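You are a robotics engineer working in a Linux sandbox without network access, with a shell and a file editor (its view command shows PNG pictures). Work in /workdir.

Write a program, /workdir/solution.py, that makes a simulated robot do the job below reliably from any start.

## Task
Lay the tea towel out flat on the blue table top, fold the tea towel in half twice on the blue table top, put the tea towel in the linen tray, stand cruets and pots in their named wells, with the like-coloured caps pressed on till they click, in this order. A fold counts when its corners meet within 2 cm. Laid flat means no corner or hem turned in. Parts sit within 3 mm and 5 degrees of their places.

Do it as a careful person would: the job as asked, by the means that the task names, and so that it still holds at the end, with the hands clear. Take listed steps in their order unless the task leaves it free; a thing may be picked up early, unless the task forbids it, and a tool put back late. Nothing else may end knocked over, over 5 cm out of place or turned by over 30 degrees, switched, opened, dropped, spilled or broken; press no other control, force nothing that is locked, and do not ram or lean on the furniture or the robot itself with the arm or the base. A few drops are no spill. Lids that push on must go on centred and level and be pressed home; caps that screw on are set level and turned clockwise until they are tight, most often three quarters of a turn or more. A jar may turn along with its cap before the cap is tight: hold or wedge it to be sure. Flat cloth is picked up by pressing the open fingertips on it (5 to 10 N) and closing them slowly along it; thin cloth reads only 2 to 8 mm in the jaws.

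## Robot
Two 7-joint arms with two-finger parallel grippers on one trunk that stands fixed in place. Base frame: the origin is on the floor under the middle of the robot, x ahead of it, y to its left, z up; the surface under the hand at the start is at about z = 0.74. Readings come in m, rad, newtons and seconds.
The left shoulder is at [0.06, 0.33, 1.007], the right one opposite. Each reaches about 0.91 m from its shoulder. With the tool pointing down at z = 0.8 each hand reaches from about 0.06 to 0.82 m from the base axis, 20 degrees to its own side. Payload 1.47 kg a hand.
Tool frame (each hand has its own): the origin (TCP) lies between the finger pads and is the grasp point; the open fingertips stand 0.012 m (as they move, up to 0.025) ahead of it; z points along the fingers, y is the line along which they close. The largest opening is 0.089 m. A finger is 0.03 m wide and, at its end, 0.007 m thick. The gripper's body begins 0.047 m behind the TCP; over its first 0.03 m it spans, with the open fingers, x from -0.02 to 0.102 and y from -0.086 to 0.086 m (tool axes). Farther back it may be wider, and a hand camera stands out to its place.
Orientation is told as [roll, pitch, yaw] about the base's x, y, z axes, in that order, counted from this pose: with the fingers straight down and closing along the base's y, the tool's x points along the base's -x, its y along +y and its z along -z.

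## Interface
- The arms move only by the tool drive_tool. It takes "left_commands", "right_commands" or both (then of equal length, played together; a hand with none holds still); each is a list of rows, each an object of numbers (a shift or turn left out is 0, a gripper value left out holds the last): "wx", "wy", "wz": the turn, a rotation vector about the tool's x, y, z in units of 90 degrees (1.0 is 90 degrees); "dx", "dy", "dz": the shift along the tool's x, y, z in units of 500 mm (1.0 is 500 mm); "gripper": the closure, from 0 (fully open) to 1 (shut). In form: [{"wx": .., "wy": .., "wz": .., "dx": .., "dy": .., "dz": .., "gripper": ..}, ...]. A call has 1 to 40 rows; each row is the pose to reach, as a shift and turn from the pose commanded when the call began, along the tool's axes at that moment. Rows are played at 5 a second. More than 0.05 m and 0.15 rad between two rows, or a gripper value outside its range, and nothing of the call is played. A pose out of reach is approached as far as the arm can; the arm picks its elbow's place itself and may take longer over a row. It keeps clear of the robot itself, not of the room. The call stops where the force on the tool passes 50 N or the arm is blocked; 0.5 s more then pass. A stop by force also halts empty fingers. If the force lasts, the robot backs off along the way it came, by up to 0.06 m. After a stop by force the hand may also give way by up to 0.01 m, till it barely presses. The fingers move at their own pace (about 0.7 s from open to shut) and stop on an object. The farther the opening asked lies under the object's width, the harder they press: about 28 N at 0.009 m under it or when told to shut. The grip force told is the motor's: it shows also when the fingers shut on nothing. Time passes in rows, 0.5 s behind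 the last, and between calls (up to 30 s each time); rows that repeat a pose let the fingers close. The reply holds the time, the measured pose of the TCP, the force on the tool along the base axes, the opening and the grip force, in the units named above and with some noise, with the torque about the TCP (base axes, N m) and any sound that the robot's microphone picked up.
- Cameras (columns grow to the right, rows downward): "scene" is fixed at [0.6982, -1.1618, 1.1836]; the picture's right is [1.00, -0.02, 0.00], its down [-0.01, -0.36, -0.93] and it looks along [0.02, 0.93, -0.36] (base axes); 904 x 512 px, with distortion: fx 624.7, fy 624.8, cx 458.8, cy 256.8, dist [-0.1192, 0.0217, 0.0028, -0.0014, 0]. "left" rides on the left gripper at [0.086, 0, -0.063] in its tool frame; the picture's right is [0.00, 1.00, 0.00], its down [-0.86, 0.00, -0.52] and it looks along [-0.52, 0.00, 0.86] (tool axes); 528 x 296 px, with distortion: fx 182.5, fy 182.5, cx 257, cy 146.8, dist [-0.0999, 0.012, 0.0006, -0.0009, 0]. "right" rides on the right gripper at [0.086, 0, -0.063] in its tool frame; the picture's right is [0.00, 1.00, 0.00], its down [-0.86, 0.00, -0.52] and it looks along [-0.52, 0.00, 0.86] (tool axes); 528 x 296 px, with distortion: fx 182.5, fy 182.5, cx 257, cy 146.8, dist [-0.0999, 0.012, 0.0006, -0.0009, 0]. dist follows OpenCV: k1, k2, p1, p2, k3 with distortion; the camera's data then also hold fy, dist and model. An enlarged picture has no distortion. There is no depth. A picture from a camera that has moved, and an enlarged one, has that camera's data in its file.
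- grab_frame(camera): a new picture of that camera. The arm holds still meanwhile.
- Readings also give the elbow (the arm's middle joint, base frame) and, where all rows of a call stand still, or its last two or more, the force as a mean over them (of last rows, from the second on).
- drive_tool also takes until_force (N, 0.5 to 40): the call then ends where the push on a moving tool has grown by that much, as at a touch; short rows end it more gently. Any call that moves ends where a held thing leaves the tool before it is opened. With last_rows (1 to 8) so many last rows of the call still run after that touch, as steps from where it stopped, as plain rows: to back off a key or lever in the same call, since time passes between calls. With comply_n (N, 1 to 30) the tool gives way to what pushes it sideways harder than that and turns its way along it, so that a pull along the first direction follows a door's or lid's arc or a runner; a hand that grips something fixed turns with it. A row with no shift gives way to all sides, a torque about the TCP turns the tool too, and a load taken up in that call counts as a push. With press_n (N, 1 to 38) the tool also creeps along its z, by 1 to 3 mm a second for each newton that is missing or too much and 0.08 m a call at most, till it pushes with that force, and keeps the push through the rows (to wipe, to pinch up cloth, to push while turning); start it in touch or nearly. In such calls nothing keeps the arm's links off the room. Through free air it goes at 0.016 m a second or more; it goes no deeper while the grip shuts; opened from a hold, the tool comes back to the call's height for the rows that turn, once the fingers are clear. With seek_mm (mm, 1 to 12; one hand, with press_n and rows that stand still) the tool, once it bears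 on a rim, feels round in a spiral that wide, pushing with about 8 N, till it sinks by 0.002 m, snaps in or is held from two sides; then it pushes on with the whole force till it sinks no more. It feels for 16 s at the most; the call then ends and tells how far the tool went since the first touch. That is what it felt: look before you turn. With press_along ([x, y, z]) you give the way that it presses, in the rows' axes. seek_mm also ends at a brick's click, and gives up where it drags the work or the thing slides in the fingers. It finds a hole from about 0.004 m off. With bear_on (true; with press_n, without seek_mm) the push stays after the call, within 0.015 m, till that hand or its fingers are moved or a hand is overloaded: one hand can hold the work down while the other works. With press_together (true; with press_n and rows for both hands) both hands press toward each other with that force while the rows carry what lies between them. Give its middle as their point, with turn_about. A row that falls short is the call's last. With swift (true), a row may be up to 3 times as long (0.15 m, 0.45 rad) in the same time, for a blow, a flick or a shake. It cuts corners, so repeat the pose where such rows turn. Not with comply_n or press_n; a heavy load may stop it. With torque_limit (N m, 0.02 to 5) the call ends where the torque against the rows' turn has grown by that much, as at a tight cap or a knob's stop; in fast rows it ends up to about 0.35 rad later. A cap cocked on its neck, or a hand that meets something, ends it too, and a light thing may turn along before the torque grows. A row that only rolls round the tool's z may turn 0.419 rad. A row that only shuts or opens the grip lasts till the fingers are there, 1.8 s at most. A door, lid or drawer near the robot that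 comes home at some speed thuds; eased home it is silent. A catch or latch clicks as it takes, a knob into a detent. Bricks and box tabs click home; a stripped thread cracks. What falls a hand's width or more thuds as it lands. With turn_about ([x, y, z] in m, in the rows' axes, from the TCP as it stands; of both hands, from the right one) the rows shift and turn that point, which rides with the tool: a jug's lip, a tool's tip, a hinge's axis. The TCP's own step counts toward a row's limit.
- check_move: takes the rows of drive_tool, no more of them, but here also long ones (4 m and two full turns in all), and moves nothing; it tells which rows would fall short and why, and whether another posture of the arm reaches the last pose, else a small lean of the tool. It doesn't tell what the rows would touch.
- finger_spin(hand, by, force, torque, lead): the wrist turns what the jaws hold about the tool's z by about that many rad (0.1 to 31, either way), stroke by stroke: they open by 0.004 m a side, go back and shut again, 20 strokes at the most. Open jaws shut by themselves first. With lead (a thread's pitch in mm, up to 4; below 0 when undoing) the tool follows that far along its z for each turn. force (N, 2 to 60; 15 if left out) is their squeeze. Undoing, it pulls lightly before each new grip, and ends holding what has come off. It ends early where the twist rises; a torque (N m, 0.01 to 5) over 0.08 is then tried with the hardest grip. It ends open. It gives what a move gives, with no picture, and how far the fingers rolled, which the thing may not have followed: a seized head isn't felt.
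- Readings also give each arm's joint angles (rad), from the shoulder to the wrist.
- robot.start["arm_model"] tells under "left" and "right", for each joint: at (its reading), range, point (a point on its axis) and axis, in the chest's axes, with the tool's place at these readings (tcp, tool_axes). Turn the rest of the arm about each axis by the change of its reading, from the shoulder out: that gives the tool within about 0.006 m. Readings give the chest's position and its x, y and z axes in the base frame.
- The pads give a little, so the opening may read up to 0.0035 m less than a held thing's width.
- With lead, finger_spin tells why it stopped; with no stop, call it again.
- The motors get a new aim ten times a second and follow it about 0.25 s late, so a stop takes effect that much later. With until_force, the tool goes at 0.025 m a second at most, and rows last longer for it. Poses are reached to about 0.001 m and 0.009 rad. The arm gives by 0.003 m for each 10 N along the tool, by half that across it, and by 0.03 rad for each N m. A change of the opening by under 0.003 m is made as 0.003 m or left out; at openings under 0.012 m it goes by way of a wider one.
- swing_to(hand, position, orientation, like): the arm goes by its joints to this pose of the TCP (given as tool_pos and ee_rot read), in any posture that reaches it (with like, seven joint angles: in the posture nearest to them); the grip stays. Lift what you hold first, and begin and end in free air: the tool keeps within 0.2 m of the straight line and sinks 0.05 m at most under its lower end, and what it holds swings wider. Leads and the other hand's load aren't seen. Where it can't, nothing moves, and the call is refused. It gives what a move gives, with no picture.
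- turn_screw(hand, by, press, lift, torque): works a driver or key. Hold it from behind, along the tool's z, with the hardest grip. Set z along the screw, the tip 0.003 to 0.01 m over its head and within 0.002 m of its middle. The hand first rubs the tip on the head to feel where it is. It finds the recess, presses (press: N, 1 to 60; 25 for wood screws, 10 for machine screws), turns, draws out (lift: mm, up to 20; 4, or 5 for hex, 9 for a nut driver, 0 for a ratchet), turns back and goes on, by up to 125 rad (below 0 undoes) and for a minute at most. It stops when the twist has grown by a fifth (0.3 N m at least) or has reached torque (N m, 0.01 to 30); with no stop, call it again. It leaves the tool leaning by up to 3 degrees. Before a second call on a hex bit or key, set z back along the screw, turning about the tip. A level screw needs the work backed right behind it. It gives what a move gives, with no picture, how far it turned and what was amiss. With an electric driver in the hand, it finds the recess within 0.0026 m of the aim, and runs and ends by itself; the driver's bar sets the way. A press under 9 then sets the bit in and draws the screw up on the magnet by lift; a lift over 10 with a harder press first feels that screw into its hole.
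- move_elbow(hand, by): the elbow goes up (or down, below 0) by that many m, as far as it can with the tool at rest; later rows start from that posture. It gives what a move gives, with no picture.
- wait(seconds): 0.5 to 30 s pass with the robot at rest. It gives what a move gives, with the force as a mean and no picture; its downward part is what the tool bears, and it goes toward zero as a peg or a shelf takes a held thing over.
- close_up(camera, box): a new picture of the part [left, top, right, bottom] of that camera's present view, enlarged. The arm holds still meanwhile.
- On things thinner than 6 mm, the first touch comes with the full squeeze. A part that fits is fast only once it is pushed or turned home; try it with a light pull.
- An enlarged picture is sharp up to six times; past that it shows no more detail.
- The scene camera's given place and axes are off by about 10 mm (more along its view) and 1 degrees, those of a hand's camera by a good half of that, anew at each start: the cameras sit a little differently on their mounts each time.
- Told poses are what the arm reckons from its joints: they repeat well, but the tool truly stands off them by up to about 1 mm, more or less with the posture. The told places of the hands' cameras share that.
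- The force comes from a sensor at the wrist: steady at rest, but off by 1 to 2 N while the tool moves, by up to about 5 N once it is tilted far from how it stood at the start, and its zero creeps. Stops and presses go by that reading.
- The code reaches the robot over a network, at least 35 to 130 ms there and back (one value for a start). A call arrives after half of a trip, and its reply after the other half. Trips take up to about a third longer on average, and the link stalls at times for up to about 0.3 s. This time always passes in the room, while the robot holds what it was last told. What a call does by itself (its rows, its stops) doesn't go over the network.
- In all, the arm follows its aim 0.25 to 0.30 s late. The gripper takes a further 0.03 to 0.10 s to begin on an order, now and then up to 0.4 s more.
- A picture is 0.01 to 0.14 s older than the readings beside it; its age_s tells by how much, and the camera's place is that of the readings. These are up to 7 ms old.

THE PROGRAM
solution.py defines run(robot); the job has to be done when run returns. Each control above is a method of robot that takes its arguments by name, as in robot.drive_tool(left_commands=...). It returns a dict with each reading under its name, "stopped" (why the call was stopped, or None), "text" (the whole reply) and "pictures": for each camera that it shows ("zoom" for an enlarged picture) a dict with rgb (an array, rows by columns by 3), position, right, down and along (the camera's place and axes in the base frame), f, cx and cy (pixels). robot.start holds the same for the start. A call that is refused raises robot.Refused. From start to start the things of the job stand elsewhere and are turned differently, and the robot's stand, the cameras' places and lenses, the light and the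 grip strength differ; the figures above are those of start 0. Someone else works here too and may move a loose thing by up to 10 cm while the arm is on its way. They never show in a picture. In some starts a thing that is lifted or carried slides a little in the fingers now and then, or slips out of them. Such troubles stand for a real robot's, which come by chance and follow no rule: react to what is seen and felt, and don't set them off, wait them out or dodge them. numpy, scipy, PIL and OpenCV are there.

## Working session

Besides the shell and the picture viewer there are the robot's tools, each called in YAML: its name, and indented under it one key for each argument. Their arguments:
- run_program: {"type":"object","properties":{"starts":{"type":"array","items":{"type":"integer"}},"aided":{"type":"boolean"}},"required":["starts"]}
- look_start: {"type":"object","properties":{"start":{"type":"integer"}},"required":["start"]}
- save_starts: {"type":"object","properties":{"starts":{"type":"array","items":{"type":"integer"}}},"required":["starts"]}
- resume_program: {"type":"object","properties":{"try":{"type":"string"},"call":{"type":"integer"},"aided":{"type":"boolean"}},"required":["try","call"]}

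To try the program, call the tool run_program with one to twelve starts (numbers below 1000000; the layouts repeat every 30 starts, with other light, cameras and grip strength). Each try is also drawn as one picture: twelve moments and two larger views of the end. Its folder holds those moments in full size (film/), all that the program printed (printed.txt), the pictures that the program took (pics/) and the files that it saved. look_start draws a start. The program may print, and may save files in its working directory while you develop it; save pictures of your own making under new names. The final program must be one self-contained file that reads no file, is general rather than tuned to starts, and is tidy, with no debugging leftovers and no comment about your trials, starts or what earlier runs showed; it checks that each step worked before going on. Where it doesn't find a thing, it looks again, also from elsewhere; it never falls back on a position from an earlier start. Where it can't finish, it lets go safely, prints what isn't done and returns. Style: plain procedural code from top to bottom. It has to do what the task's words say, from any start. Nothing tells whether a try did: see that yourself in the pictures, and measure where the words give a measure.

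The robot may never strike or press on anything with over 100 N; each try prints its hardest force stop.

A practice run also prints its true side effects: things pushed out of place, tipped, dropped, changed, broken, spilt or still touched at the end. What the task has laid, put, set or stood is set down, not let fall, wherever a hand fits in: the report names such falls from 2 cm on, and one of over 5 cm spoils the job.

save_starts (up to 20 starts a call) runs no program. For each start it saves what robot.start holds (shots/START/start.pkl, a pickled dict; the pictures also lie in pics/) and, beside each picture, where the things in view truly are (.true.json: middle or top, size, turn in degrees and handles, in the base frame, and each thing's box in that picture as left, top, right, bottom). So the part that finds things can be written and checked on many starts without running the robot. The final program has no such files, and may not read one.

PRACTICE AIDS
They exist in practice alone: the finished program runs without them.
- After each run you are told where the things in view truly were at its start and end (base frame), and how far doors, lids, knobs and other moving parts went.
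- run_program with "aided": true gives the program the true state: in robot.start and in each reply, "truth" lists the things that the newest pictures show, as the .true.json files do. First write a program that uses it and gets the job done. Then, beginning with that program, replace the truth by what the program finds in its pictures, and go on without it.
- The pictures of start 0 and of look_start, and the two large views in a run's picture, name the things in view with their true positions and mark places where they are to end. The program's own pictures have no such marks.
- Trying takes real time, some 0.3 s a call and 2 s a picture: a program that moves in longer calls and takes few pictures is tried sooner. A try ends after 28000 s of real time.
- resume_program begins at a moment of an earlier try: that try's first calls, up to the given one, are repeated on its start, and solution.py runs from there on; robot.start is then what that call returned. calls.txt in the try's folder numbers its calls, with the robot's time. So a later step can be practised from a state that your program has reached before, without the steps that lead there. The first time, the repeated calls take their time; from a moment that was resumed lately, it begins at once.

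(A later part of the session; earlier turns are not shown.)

View /workdir/v.png

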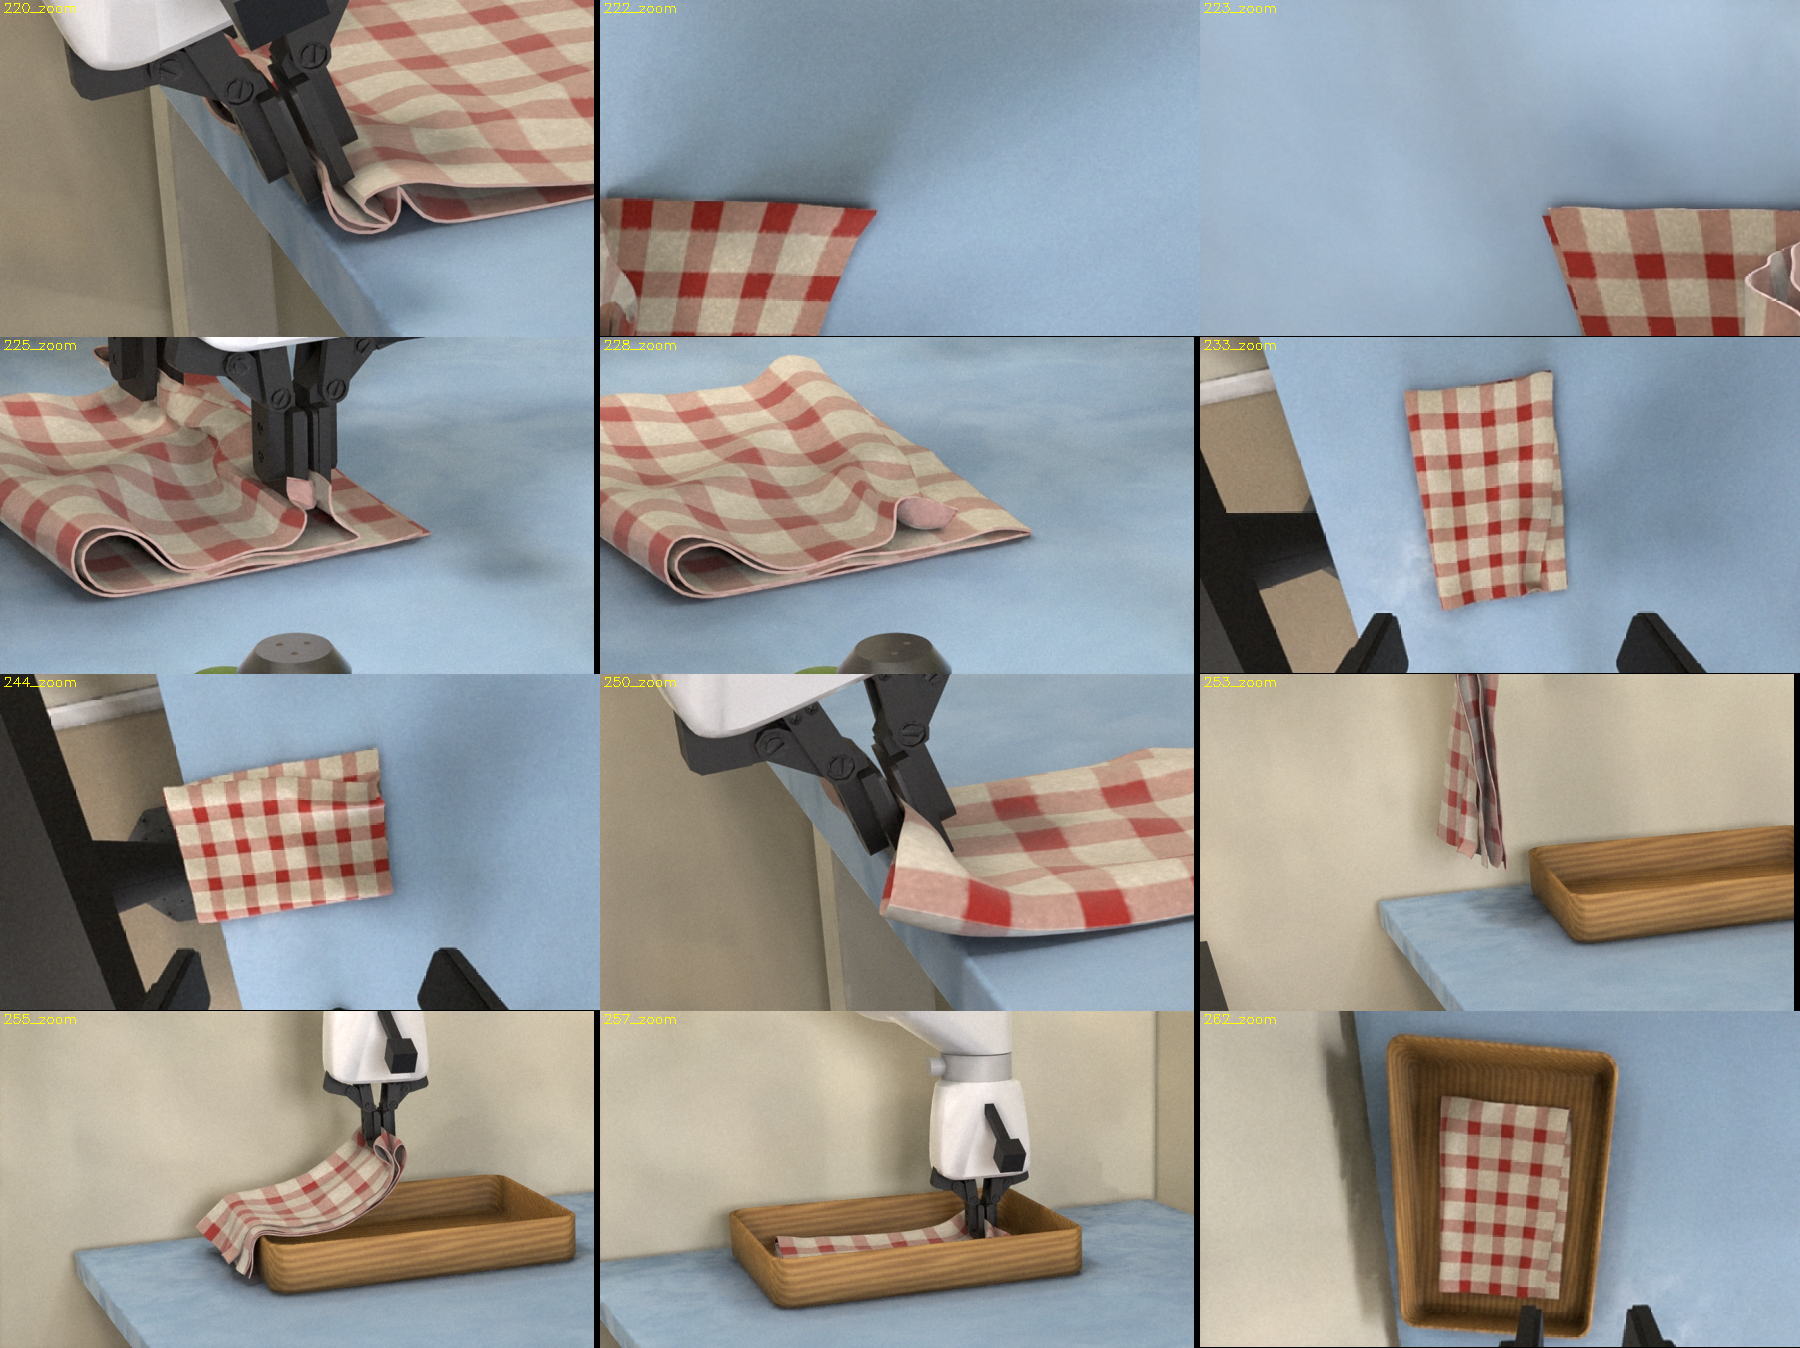

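```bash
cd /workdir && wc -l src/*.py && cat src/10_core.py
```

```text
  280 src/10_core.py
  103 src/20_see.py
  294 src/30_find.py
  101 src/35_survey.py
  408 src/40_cloth.py
  151 src/45_fold.py
  406 src/50_items.py
   62 src/80_dev.py
   55 src/90_exp.py
   20 src/91_res.py
   17 src/93_slip.py
   15 src/94_probe.py
 1912 total
"""Spread, fold and put away the tea towel, then fill the cruet stand and cap the cruets."""
import itertools
import math

import cv2
import numpy as np
from scipy import ndimage
from scipy.optimize import least_squares
from scipy.spatial.transform import Rotation

HANDS = ("left", "right")
SIDE = {"left": 1, "right": -1}
OTHER = {"left": "right", "right": "left"}
SHOULDER = {"left": np.array([0.06, 0.33, 1.007]), "right": np.array([0.06, -0.33, 1.007])}
REST = {"left": [0.42, 0.3, 1.12], "right": [0.37, -0.52, 1.12]}
UP = np.array([0.0, 0.0, 1.0])
CIRCLE = np.array([(math.cos(angle), math.sin(angle)) for angle in np.radians(np.arange(0, 360, 20))])
TOOL_DOWN = np.diag([-1.0, 1.0, -1.0])
CAMERA_IN_TOOL = np.array([0.086, 0.0, -0.063])
CAMERA_PITCH = 31.1
FINGERTIP = 0.025
FULL_GAP = 0.089
TABLE_Z = 0.74
SAFE_HEIGHT = 0.135

state = {}


class Trouble(Exception):
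    """A step did not go as planned."""


class Slipped(Trouble):
    """What a hand held has left it."""


# ---------------------------------------------------------------- geometry

def unit(vector):
    return np.asarray(vector, float) / (np.linalg.norm(vector) + 1e-12)


def heading(degrees):
    return np.array([math.cos(math.radians(degrees)), math.sin(math.radians(degrees))])


def bearing(vector):
    return math.degrees(math.atan2(vector[1], vector[0]))


def wrap(degrees, period=360):
    return (degrees + period / 2) % period - period / 2


def above(point, height):
    """The point at this height over the table top."""
    return np.array([point[0], point[1], TABLE_Z + height])


def distance(a, b):
    return float(np.linalg.norm(np.asarray(a)[:2] - np.asarray(b)[:2]))


def rectangle(centre, size, yaw):
    along, across = heading(yaw) * size[0] / 2, heading(yaw + 90) * size[1] / 2
    return np.array([centre[:2] + i * along + j * across for i, j in ((-1, 1), (-1, -1), (1, -1), (1, 1))])


def separation(first, second):
    """The gap between two convex outlines; below zero where they overlap."""
    gaps = []
    for one, two in ((first, second), (second, first)):
        for a, b in zip(one, np.roll(one, -1, axis=0)):
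            if distance(a, b) > 1e-9:
                normal = unit([b[1] - a[1], a[0] - b[0]])
                normal *= np.sign(normal @ (a - one.mean(axis=0)))
                gaps.append(((two - a) @ normal).min())
    return max(gaps)


def lean(tilt, toward):
    """The turn that swings downward fingers by `tilt` toward an azimuth."""
    return Rotation.from_rotvec(np.append(heading(toward - 90), 0) * math.radians(tilt)).as_matrix()


def about_z(degrees):
    return Rotation.from_euler("z", degrees, degrees=True).as_matrix()


def attitude(azimuth, tilt=0.0):
    """Tool axes with the camera on the side `azimuth` and the fingers leaning that way by `tilt`."""
    return lean(tilt, azimuth) @ about_z(azimuth + 180) @ TOOL_DOWN


def camera_side(axes):
    """The azimuth of the hand's camera once the lean is taken out."""
    return bearing(Rotation.align_vectors([[0, 0, -1.0]], [axes[:, 2]])[0].apply(axes[:, 0]))


def outward(hand, point):
    return bearing(np.asarray(point)[:2] - SHOULDER[hand][:2])


def wrist_offset(hand, pose):
    """From the shoulder to the wrist, for a pose of the tool."""
    along = pose[1][:, 2]
    offset = pose[0] - 0.247 * along - SHOULDER[hand]
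    return offset - 0.076 * unit(offset - along * (offset @ along))


def too_far(hand, pose, limit=0.615):
    return np.linalg.norm(wrist_offset(hand, pose)) > limit


def too_near(hand, pose):
    offset = wrist_offset(hand, pose)
    return offset[:2] @ heading(outward(hand, pose[0])) < 0.19 - max(0.0, offset[2] - 0.15) / 2


def tip_pose(hand, tip, azimuth, tilt=0, level=False):
    """The pose with the shut fingertips at `tip`, leaning outward by `tilt` or as far as the reach asks.

    With `level` both fingertips stay equally high."""
    toward = outward(hand, tip)
    if level:
        toward = azimuth if abs(wrap(azimuth - toward)) <= 90 else azimuth + 180

    def leaning(angle):
        axes = lean(angle, toward) @ attitude(azimuth)
        return np.asarray(tip) - FINGERTIP * axes[:, 2], axes

    def stretch(angle):
        return np.linalg.norm(wrist_offset(hand, leaning(angle)))

    while too_far(hand, leaning(tilt)) and tilt < 85 and stretch(tilt + 1) < stretch(tilt) - 0.0004:
        tilt += 1
    while too_near(hand, leaning(tilt)) and tilt > -25:
        tilt -= 1
    return leaning(tilt)


def raised(pose, height):
    return pose[0] + [0, 0, height], pose[1]


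# ---------------------------------------------------------------- moving

def call(control, **arguments):
    """Use a control that moves or waits, and keep its readings."""
    state["reading"] = getattr(state["robot"], control)(**arguments)
    return state["reading"]


def pose_of(hand):
    reading = state["reading"]
    axes = Rotation.from_euler("xyz", reading[hand + "_ee_rot"]).as_matrix() @ TOOL_DOWN
    return np.array(reading[hand + "_tool_pos"], float), axes


def tip_of(hand):
    position, axes = pose_of(hand)
    return position + FINGERTIP * axes[:, 2]


def azimuth_of(hand):
    return camera_side(pose_of(hand)[1])


def gap_of(hand):
    return state["reading"][hand + "_finger_gap"]


def closure(gap):
    return float(np.clip(1 - gap / FULL_GAP, 0, 1))


def row_to(origin, pose, gap=None):
    shift = origin[1].T @ (pose[0] - origin[0]) / 0.5
    turn = Rotation.from_matrix(origin[1].T @ pose[1]).as_rotvec() / (math.pi / 2)
    row = dict(zip(("dx", "dy", "dz", "wx", "wy", "wz"), map(float, np.append(shift, turn))))
    if gap is not None:
        row["gripper"] = closure(gap)
    return row


def between(a, b, share):
    """A pose on the way from one to another; the camera never swings round past the robot's side."""
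    spin = camera_side(b[1]) - camera_side(a[1])
    turn = Rotation.from_matrix((about_z(spin) @ a[1]).T @ b[1]).as_rotvec()
    return a[0] + share * (b[0] - a[0]), about_z(share * spin) @ a[1] @ Rotation.from_rotvec(share * turn).as_matrix()


def rows_needed(a, b, step):
    turns = [between(a, b, share)[1] for share in np.linspace(0, 1, 4)]
    turn = 3 * max(Rotation.from_matrix(one.T @ two).magnitude() for one, two in zip(turns, turns[1:]))
    return max(np.linalg.norm(b[0] - a[0]) / step, turn / 0.135, 1e-6)


def play(rows, **options):
    """Play rows, given for each hand as a list of (pose, gap)."""
    return call("drive_tool", **{hand + "_commands": [row_to(pose_of(hand), *row) for row in hand_rows]
                                 for hand, hand_rows in rows.items()}, **options)


def travel(ways, step=0.045, gap=None, **options):
    """Move smoothly through the poses that `ways` lists for each hand; true where a touch ended the move."""
    ways = {hand: [pose_of(hand)] + list(way) for hand, way in ways.items()}
    legs = max(len(way) for way in ways.values()) - 1
    ways = {hand: way + [way[-1]] * (legs + 1 - len(way)) for hand, way in ways.items()}
    marks = np.cumsum([0] + [max(rows_needed(way[i], way[i + 1], step) for way in ways.values()) for i in range(legs)])
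    pace = np.concatenate([[0.5], np.ones(max(0, math.ceil(marks[-1] - 1.25))), [0.5, 0.25]])
    if marks[-1] < 0.5:
        pace = np.ones(1)
    stations = np.interp(np.cumsum(pace) / pace.sum() * marks[-1], marks, np.arange(legs + 1))
    for first in range(0, len(stations), 40):
        rows = {hand: [] for hand in ways}
        for station in stations[first:first + 40]:
            leg = min(int(station), legs - 1)
            for hand, way in ways.items():
                rows[hand].append((between(way[leg], way[leg + 1], station - leg), gap))
        stopped = play(rows, **options)["stopped"]
        if stopped and "until_force" in options and "as much as was asked" in stopped:
            return True
        if stopped:
            raise (Slipped if "left the tool" in stopped else Trouble)(stopped)
        for hand in ways:
            if np.linalg.norm(pose_of(hand)[0] - rows[hand][-1][0][0]) > 0.015:
                raise Trouble(f"the {hand} hand did not get where it was sent")
    return False


def carry(routes, **options):
    """Lead the fingertips along straight legs; `routes` lists (tip, azimuth) for each hand."""
    routes = {hand: [(tip_of(hand), azimuth_of(hand))] + list(route) for hand, route in routes.items()}
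    ways = {hand: [] for hand in routes}
    for leg in range(max(len(route) for route in routes.values()) - 1):
        ends = {hand: (route[min(leg, len(route) - 1)], route[min(leg + 1, len(route) - 1)])
                for hand, route in routes.items()}
        pieces = 1 + int(max(np.linalg.norm(b[0] - a[0]) / 0.12 + abs(b[1] - a[1]) / 90 for a, b in ends.values()))
        for share in np.arange(1, pieces + 1) / pieces:
            for hand, (a, b) in ends.items():
                ways[hand].append(tip_pose(hand, a[0] + share * (b[0] - a[0]), a[1] + share * (b[1] - a[1])))
    return travel(ways, **options)


def fly(poses, gap=None):
    """Take each hand to its pose, over the top of everything on the table."""
    def high(pose):
        return raised(pose, max(0.0, TABLE_Z + SAFE_HEIGHT - pose[0][2] - FINGERTIP * pose[1][2, 2]))

    rise(poses, SAFE_HEIGHT)
    travel({hand: [high(pose), pose] for hand, pose in poses.items()}, gap=gap)


def set_gap(hands, gap):
    call("drive_tool", **{hand + "_commands": [{"gripper": closure(gap)}] for hand in hands})


def rise(hands, height):
    """Lift the hands straight up till their fingertips are at least this high."""
    poses = {hand: raised(pose_of(hand), TABLE_Z + height - tip_of(hand)[2])
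             for hand in hands if tip_of(hand)[2] < TABLE_Z + height - 0.01}
    if poses:
        travel({hand: [tip_pose(hand, above(tip_of(hand), height), azimuth_of(hand)) if too_far(hand, pose) else pose]
                for hand, pose in poses.items()})


def swing(hand, pose, posture):
    """Go through free air to a pose, with the arm's joints as near these angles as they can be."""
    rise([hand], 0.2)
    call("swing_to", hand=hand, position=list(map(float, pose[0])), like=posture,
         orientation=Rotation.from_matrix(pose[1] @ TOOL_DOWN).as_euler("xyz").tolist())


def rest(hand):
    """Take an empty hand out of the way, with the arm in the posture that reaches all over the table."""
    if np.linalg.norm(pose_of(hand)[0] - REST[hand]) > 0.01:
        swing(hand, (REST[hand], attitude(0, 5)), [0, -0.3, 0, 1.9, 0, 1.3, 0])
```

```bash
cd /workdir && cat src/45_fold.py && cat t/f5.py && cat res.py
```

```text
# ---------------------------------------------------------------- the towel: folding it and putting it away

HALVED = np.array([TOWEL_LENGTH / 2, TOWEL_WIDTH])
QUARTERED = np.array([TOWEL_WIDTH / 2, TOWEL_LENGTH / 2])
OVERHANG = 0.021
HEM_HELD, HEM_SPAN = 0.02, 0.154
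SCOOP_LEAN = 18
SCOOP_POSTURE = [-0.7, -0.3, 1.75, 2.6, 0.0, 0.3, 2.4]


def fold_by_middle(outline):
    """Pinch the flat towel across its middle, lift it so that its halves hang together, and lay it down again."""
    place, size = place_of(quad_of(outline))
    place = spot(place, (TOWEL_LENGTH - size[0]) / 2 - 0.002, 0)[:2], place[1]
    half, span, yaw = TOWEL_LENGTH / 2, TOWEL_WIDTH - 0.07, state["bay"][1]
    if pinch({hand: (spot(place, 0, SIDE[hand] * span / 2), place[1] + 90 * SIDE[hand]) for hand in HANDS}, 0.044, 8):
        raise Trouble("the towel's middle could not be pinched")
    print("GRIP", [gap_of(hand) for hand in HANDS])  #dev
    span = distance(tip_of("left"), tip_of("right")) - 0.003
    trail(span, [(-half / 4, half + 0.015)], place=place, step=0.03)
    edge, azimuths = along_bay(state["table"][0][0]), {hand: yaw + 90 * SIDE[hand] for hand in HANDS}
    trail(span, [(edge - 0.05, half + 0.015), (edge - 0.05, half - 0.06)], azimuths, step=0.04)
    trail(span, [(half - 0.08, 0.05), (half - 0.01, 0.012)], azimuths, step=0.025)
    open_ahead(HANDS, 0.05 * heading(yaw), 0.06)


def slide(size, places):
    """Move the folded towel, of this size along and across, from place to place under two fingertips."""
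    def poses(place, height):
        return {hand: touch_pose(hand, spot(place, SIDE[hand] * (0.05 - size[0] / 2), SIDE[hand] * (size[1] / 2 - 0.04)),
                                 place[1] + 30 + 40 * SIDE[hand], height) for hand in HANDS}

    lengths = [max(distance(a[0], b[0]) / 0.012, abs(b[1] - a[1]) / 4.3, 1) for a, b in zip(places, places[1:])]
    marks = np.cumsum([0] + lengths)
    stations = np.concatenate([np.zeros(3), np.linspace(0, marks[-1], min(35, 3 + int(marks[-1]))), marks[[-1, -1]]])
    way = np.array([np.interp(stations, marks, values) for values in np.array([(*centre, yaw) for centre, yaw in places]).T]).T
    fly(poses(places[0], 0.04), gap=0.0)
    travel({hand: [pose] for hand, pose in poses(places[0], 0.007).items()}, step=0.02)
    play({hand: [(poses((station[:2], station[2]), 0.007 + 0.0001 * (i % 2))[hand], None) for i, station in enumerate(way)]
          for hand in HANDS}, press_n=3)
    rise(HANDS, SAFE_HEIGHT)


def roomy_centre(ahead, wish, points):
    """The centre this far ahead, and as near `wish` aside as may be, about which these points stay clear of everything."""
    return max((np.array([ahead, aside]) for aside in np.arange(-0.2, 0.15, 0.005)),
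               key=lambda centre: min(room_for(points + [*centre, 0], []), 0.015) - 0.05 * abs(centre[1] - wish))


def offer_at_edge(outline):
    """Give the folded towel a quarter turn and slide it till its near side overhangs the table's edge; gives its place and size."""
    place, size = place_of(quad_of(outline))
    place, size = (place[0], place[1] - 90), size[::-1]
    front, radius = state["table"][0][0], np.hypot(*size) / 2
    turned = [(roomy_centre(front + radius - 0.015, place[0][1], ring(np.zeros(2), radius)), 0)]
    swept = [above((along, across), height) for along in np.linspace(-0.5, 0.5, 12) * size[0]
             for across, height in ((size[1] / 2, 0), (-size[1] / 2, 0), (-0.2, 0.085))]
    aside = roomy_centre(front + size[0] / 2 - OVERHANG, 0, np.array(swept))[1]
    for _ in range(4):
        goal = np.array([front + size[0] / 2 - OVERHANG, aside])
        lag = np.clip((goal[0] - (turned or [place])[0][0][0]) / 4, -0.003, 0.003)
        slide(size, [place, *turned, (goal + [lag, 0], 0)])
        quad = quad_of(look_down_on(goal + [0.02, 0], size[0] / 2 + 0.1))
        front, yaw, turned = state["table"][0][0], place_of(quad)[0][1], []
        place = quad[2:].mean(axis=0) - size[0] / 2 * heading(yaw), yaw
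        overhangs, aside = front - rectangle(place[0], size, yaw)[:2, 0], place[0][1]
        print("OVERHANG", overhangs, size, yaw, aside); mismatch()  #dev
        if np.abs(overhangs - OVERHANG).max() < 0.005:
            return place, size
    raise Trouble("the towel could not be slid to the table's edge")


def hem_pose(hand, tip, slant, tilt=0):
    """The pose for a hem that lies across, leaning to the left by `slant`, and forward by `tilt` or as far as the reach asks."""
    axes = lean(tilt, 0) @ lean(slant, 90) @ attitude(90 * SIDE[hand])
    pose = tip - FINGERTIP * axes[:, 2], axes
    return hem_pose(hand, tip, slant, tilt + 2) if too_far(hand, pose, 0.595) and tilt < 40 else pose


def scoop(asides, slant=0.0):
    """Slip a finger of each hand under the overhanging side, raise that and close the jaws on all its layers."""
    wide = 0.084

    def pose(hand, ahead, height, gap=wide):
        """With the lower fingertip at this place, counted from the table's edge."""
        position, axes = hem_pose(hand, above((state["table"][0][0] + ahead, asides[hand]), height), slant, SCOOP_LEAN)
        return position + axes @ [0, SIDE[hand] * gap / 2, 0.013 * (gap / FULL_GAP) ** 3.8], axes

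    for hand in asides:
        swing(hand, pose(hand, 0.0, 0.15), SCOOP_POSTURE)
    travel({hand: [pose(hand, -0.028, 0.01), pose(hand, -0.026, -0.017)] for hand in asides}, step=0.03, gap=wide)
    way = [(-0.02, -0.018), (-0.014, -0.018), (-0.01, -0.017), (-0.009, -0.011), (-0.007, -0.004), (-0.003, 0.002), (0.002, 0.006)]
    way = [(*station, wide) for station in way]
    way += [(0.004 + 0.002 * share, 0.009 + 0.002 * share, (1 - share) * wide) for share in np.linspace(0, 1, 8)]
    play({hand: [(pose(hand, *station), station[2]) for station in way] for hand in asides})
    set_gap(list(asides), 0.0)
    print("GRIP", [gap_of(hand) for hand in asides]); peek([state["table"][0][0], min(asides.values())], 60)  #dev
    check_holds(*asides)


def far_corner(hand, place, size):
    """Where the far corner on a hand's side lies, now that the towel has been stirred."""
    expected = spot(place, size[0] / 2, SIDE[hand] * size[1] / 2)[:2]
    picture = enlargement(hand, ring(expected, 0.08))
    DEV["shots"].append(dict(picture, tag="arc", truth=DEV["truth"], place=place, size=size))  #dev
    corner = corner_toward(towel_outline(picture, expected, 0.1), place[1] + 45 * SIDE[hand])[0]
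    print("FAR", hand, np.round(1000 * (corner - expected), 1))  #dev
    return corner if distance(corner, expected) < 0.03 else expected


def fold_by_hem(place, size):
    """Take the halved towel by its overhanging side and lay that on its far side.

    Off the middle of the table the hands lean sideways, or the nearer arm would meet its own shoulder."""
    shift = -np.clip(place[0][1], -0.012, 0.012)
    slant = 100 * (place[0][1] + shift)

    def tips(origin, along, height):
        return {hand: spot(origin, along, shift + SIDE[hand] * HEM_SPAN / 2, height) for hand in HANDS}

    def lead(origin, stations, step):
        travel({hand: [hem_pose(hand, tips(origin, along, height)[hand], slant) for along, height in stations] for hand in HANDS}, step=step)
        check_holds(*HANDS)

    scoop({hand: tip[1] for hand, tip in tips(place, -size[0] / 2, 0).items()}, slant)
    taken = (tip_of("left") + tip_of("right"))[:2] / 2 - [0, shift]
    lead(place, [(-0.07, 0.083), (0, 0.13)], 0.025)
    far = np.mean([far_corner(hand, place, size) for hand in HANDS], axis=0)
    yaw, held = bearing(far - taken), size[0] - distance(far, taken)
    print("AIM", yaw, held)  #dev
    lead((far - held * heading(yaw), 2 * yaw - place[1]), [(-0.075, 0.097), (-0.027, 0.05), (-0.003, 0.016)], 0.02)
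    peek(spot(place, 0.08, -0.12), 70)  #dev
    open_ahead(HANDS, 0.05 * heading(yaw), 0.04)


def put_in_tray(place, size):
    """Take the packet by its overhanging side, and draw it over the rim into the tray."""
    tray, length = state["tray"], size[0] - HEM_HELD
    rest("right")
    scoop({"left": spot(place, -size[0] / 2, 0)[1]})
    carry({"left": [(spot(place, (share - 1) * length / 2, 0, share * (length + 0.07)), 90) for share in (0.4, 1)]}, step=0.03)
    swing("left", tip_pose("left", spot(tray, -0.22, 0, length + 0.07), tray[1] - 90), [0, -0.5, 0, 2.2, 0, 1.3, -1.5])
    peek(spot(tray, -0.2, 0), 130)  #dev
    check_holds("left")
    carry({"left": [(spot(tray, along, 0, height), tray[1] - 90) for along, height in ((-0.21, length + 0.01), (-0.1, 0.18), (-0.02, 0.115))]},
          step=0.025)
    peek(spot(tray, -0.1, 0), 130)  #dev
    carry({"left": [(spot(tray, along, 0, height), tray[1] - 90) for along, height in ((0.045, 0.05), (0.085, 0.02))]}, step=0.02)
    peek(spot(tray, 0, 0), 130)  #dev
    check_holds("left")
    open_ahead(["left"], 0.022 * heading(tray[1]), 0.03)
def trial():
    DEV["shots"] = []
    outline = look_down_on(bay(0.15, 0), 0.26)
    g = globals(); old = place_of
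    def once(quad):
        g["place_of"] = old; (c, yaw), size = old(quad); return (c, yaw + 90), size[::-1]
    g["place_of"] = once
    place, size = offer_at_edge(outline)
    fold_by_hem(place, size)
    mismatch(); peek(spot(place, 0.08, -0.12), 70)
    outline = look_down_on(spot(place, 0.08, 0), 0.22); misfit(outline, QUARTERED)
    place, size = offer_at_edge(outline); mismatch()
    put_in_tray(place, size)
    fly({"left": view_pose("left", state["tray"][0] - [0, 0.08], 0.4, 0)})
    DEV["shots"].append(dict(enlargement("left", ring(state["tray"][0], 0.2)), tag="tray", truth=DEV["truth"])); mismatch()
# res.py RUN_START trialfile "V = ..." : build a resume program
import sys,glob,re
st=[l for l in open(f'/workdir/runs/{sys.argv[1]}/log.txt') if l.startswith('STATE')][-1][6:]
t=''.join(open(glob.glob(f'/workdir/src/{p}*.py')[0]).read() for p in '10 20 30 35 40 45 50 80 91'.split())
t+='SAVED = '+st+'\n'+open('/workdir/'+sys.argv[2]).read()+'\n'+(sys.argv[3] if len(sys.argv)>3 else '')+'\n'
compile(t,'solution.py','exec'); open('/workdir/solution.py','w').write(t)
```

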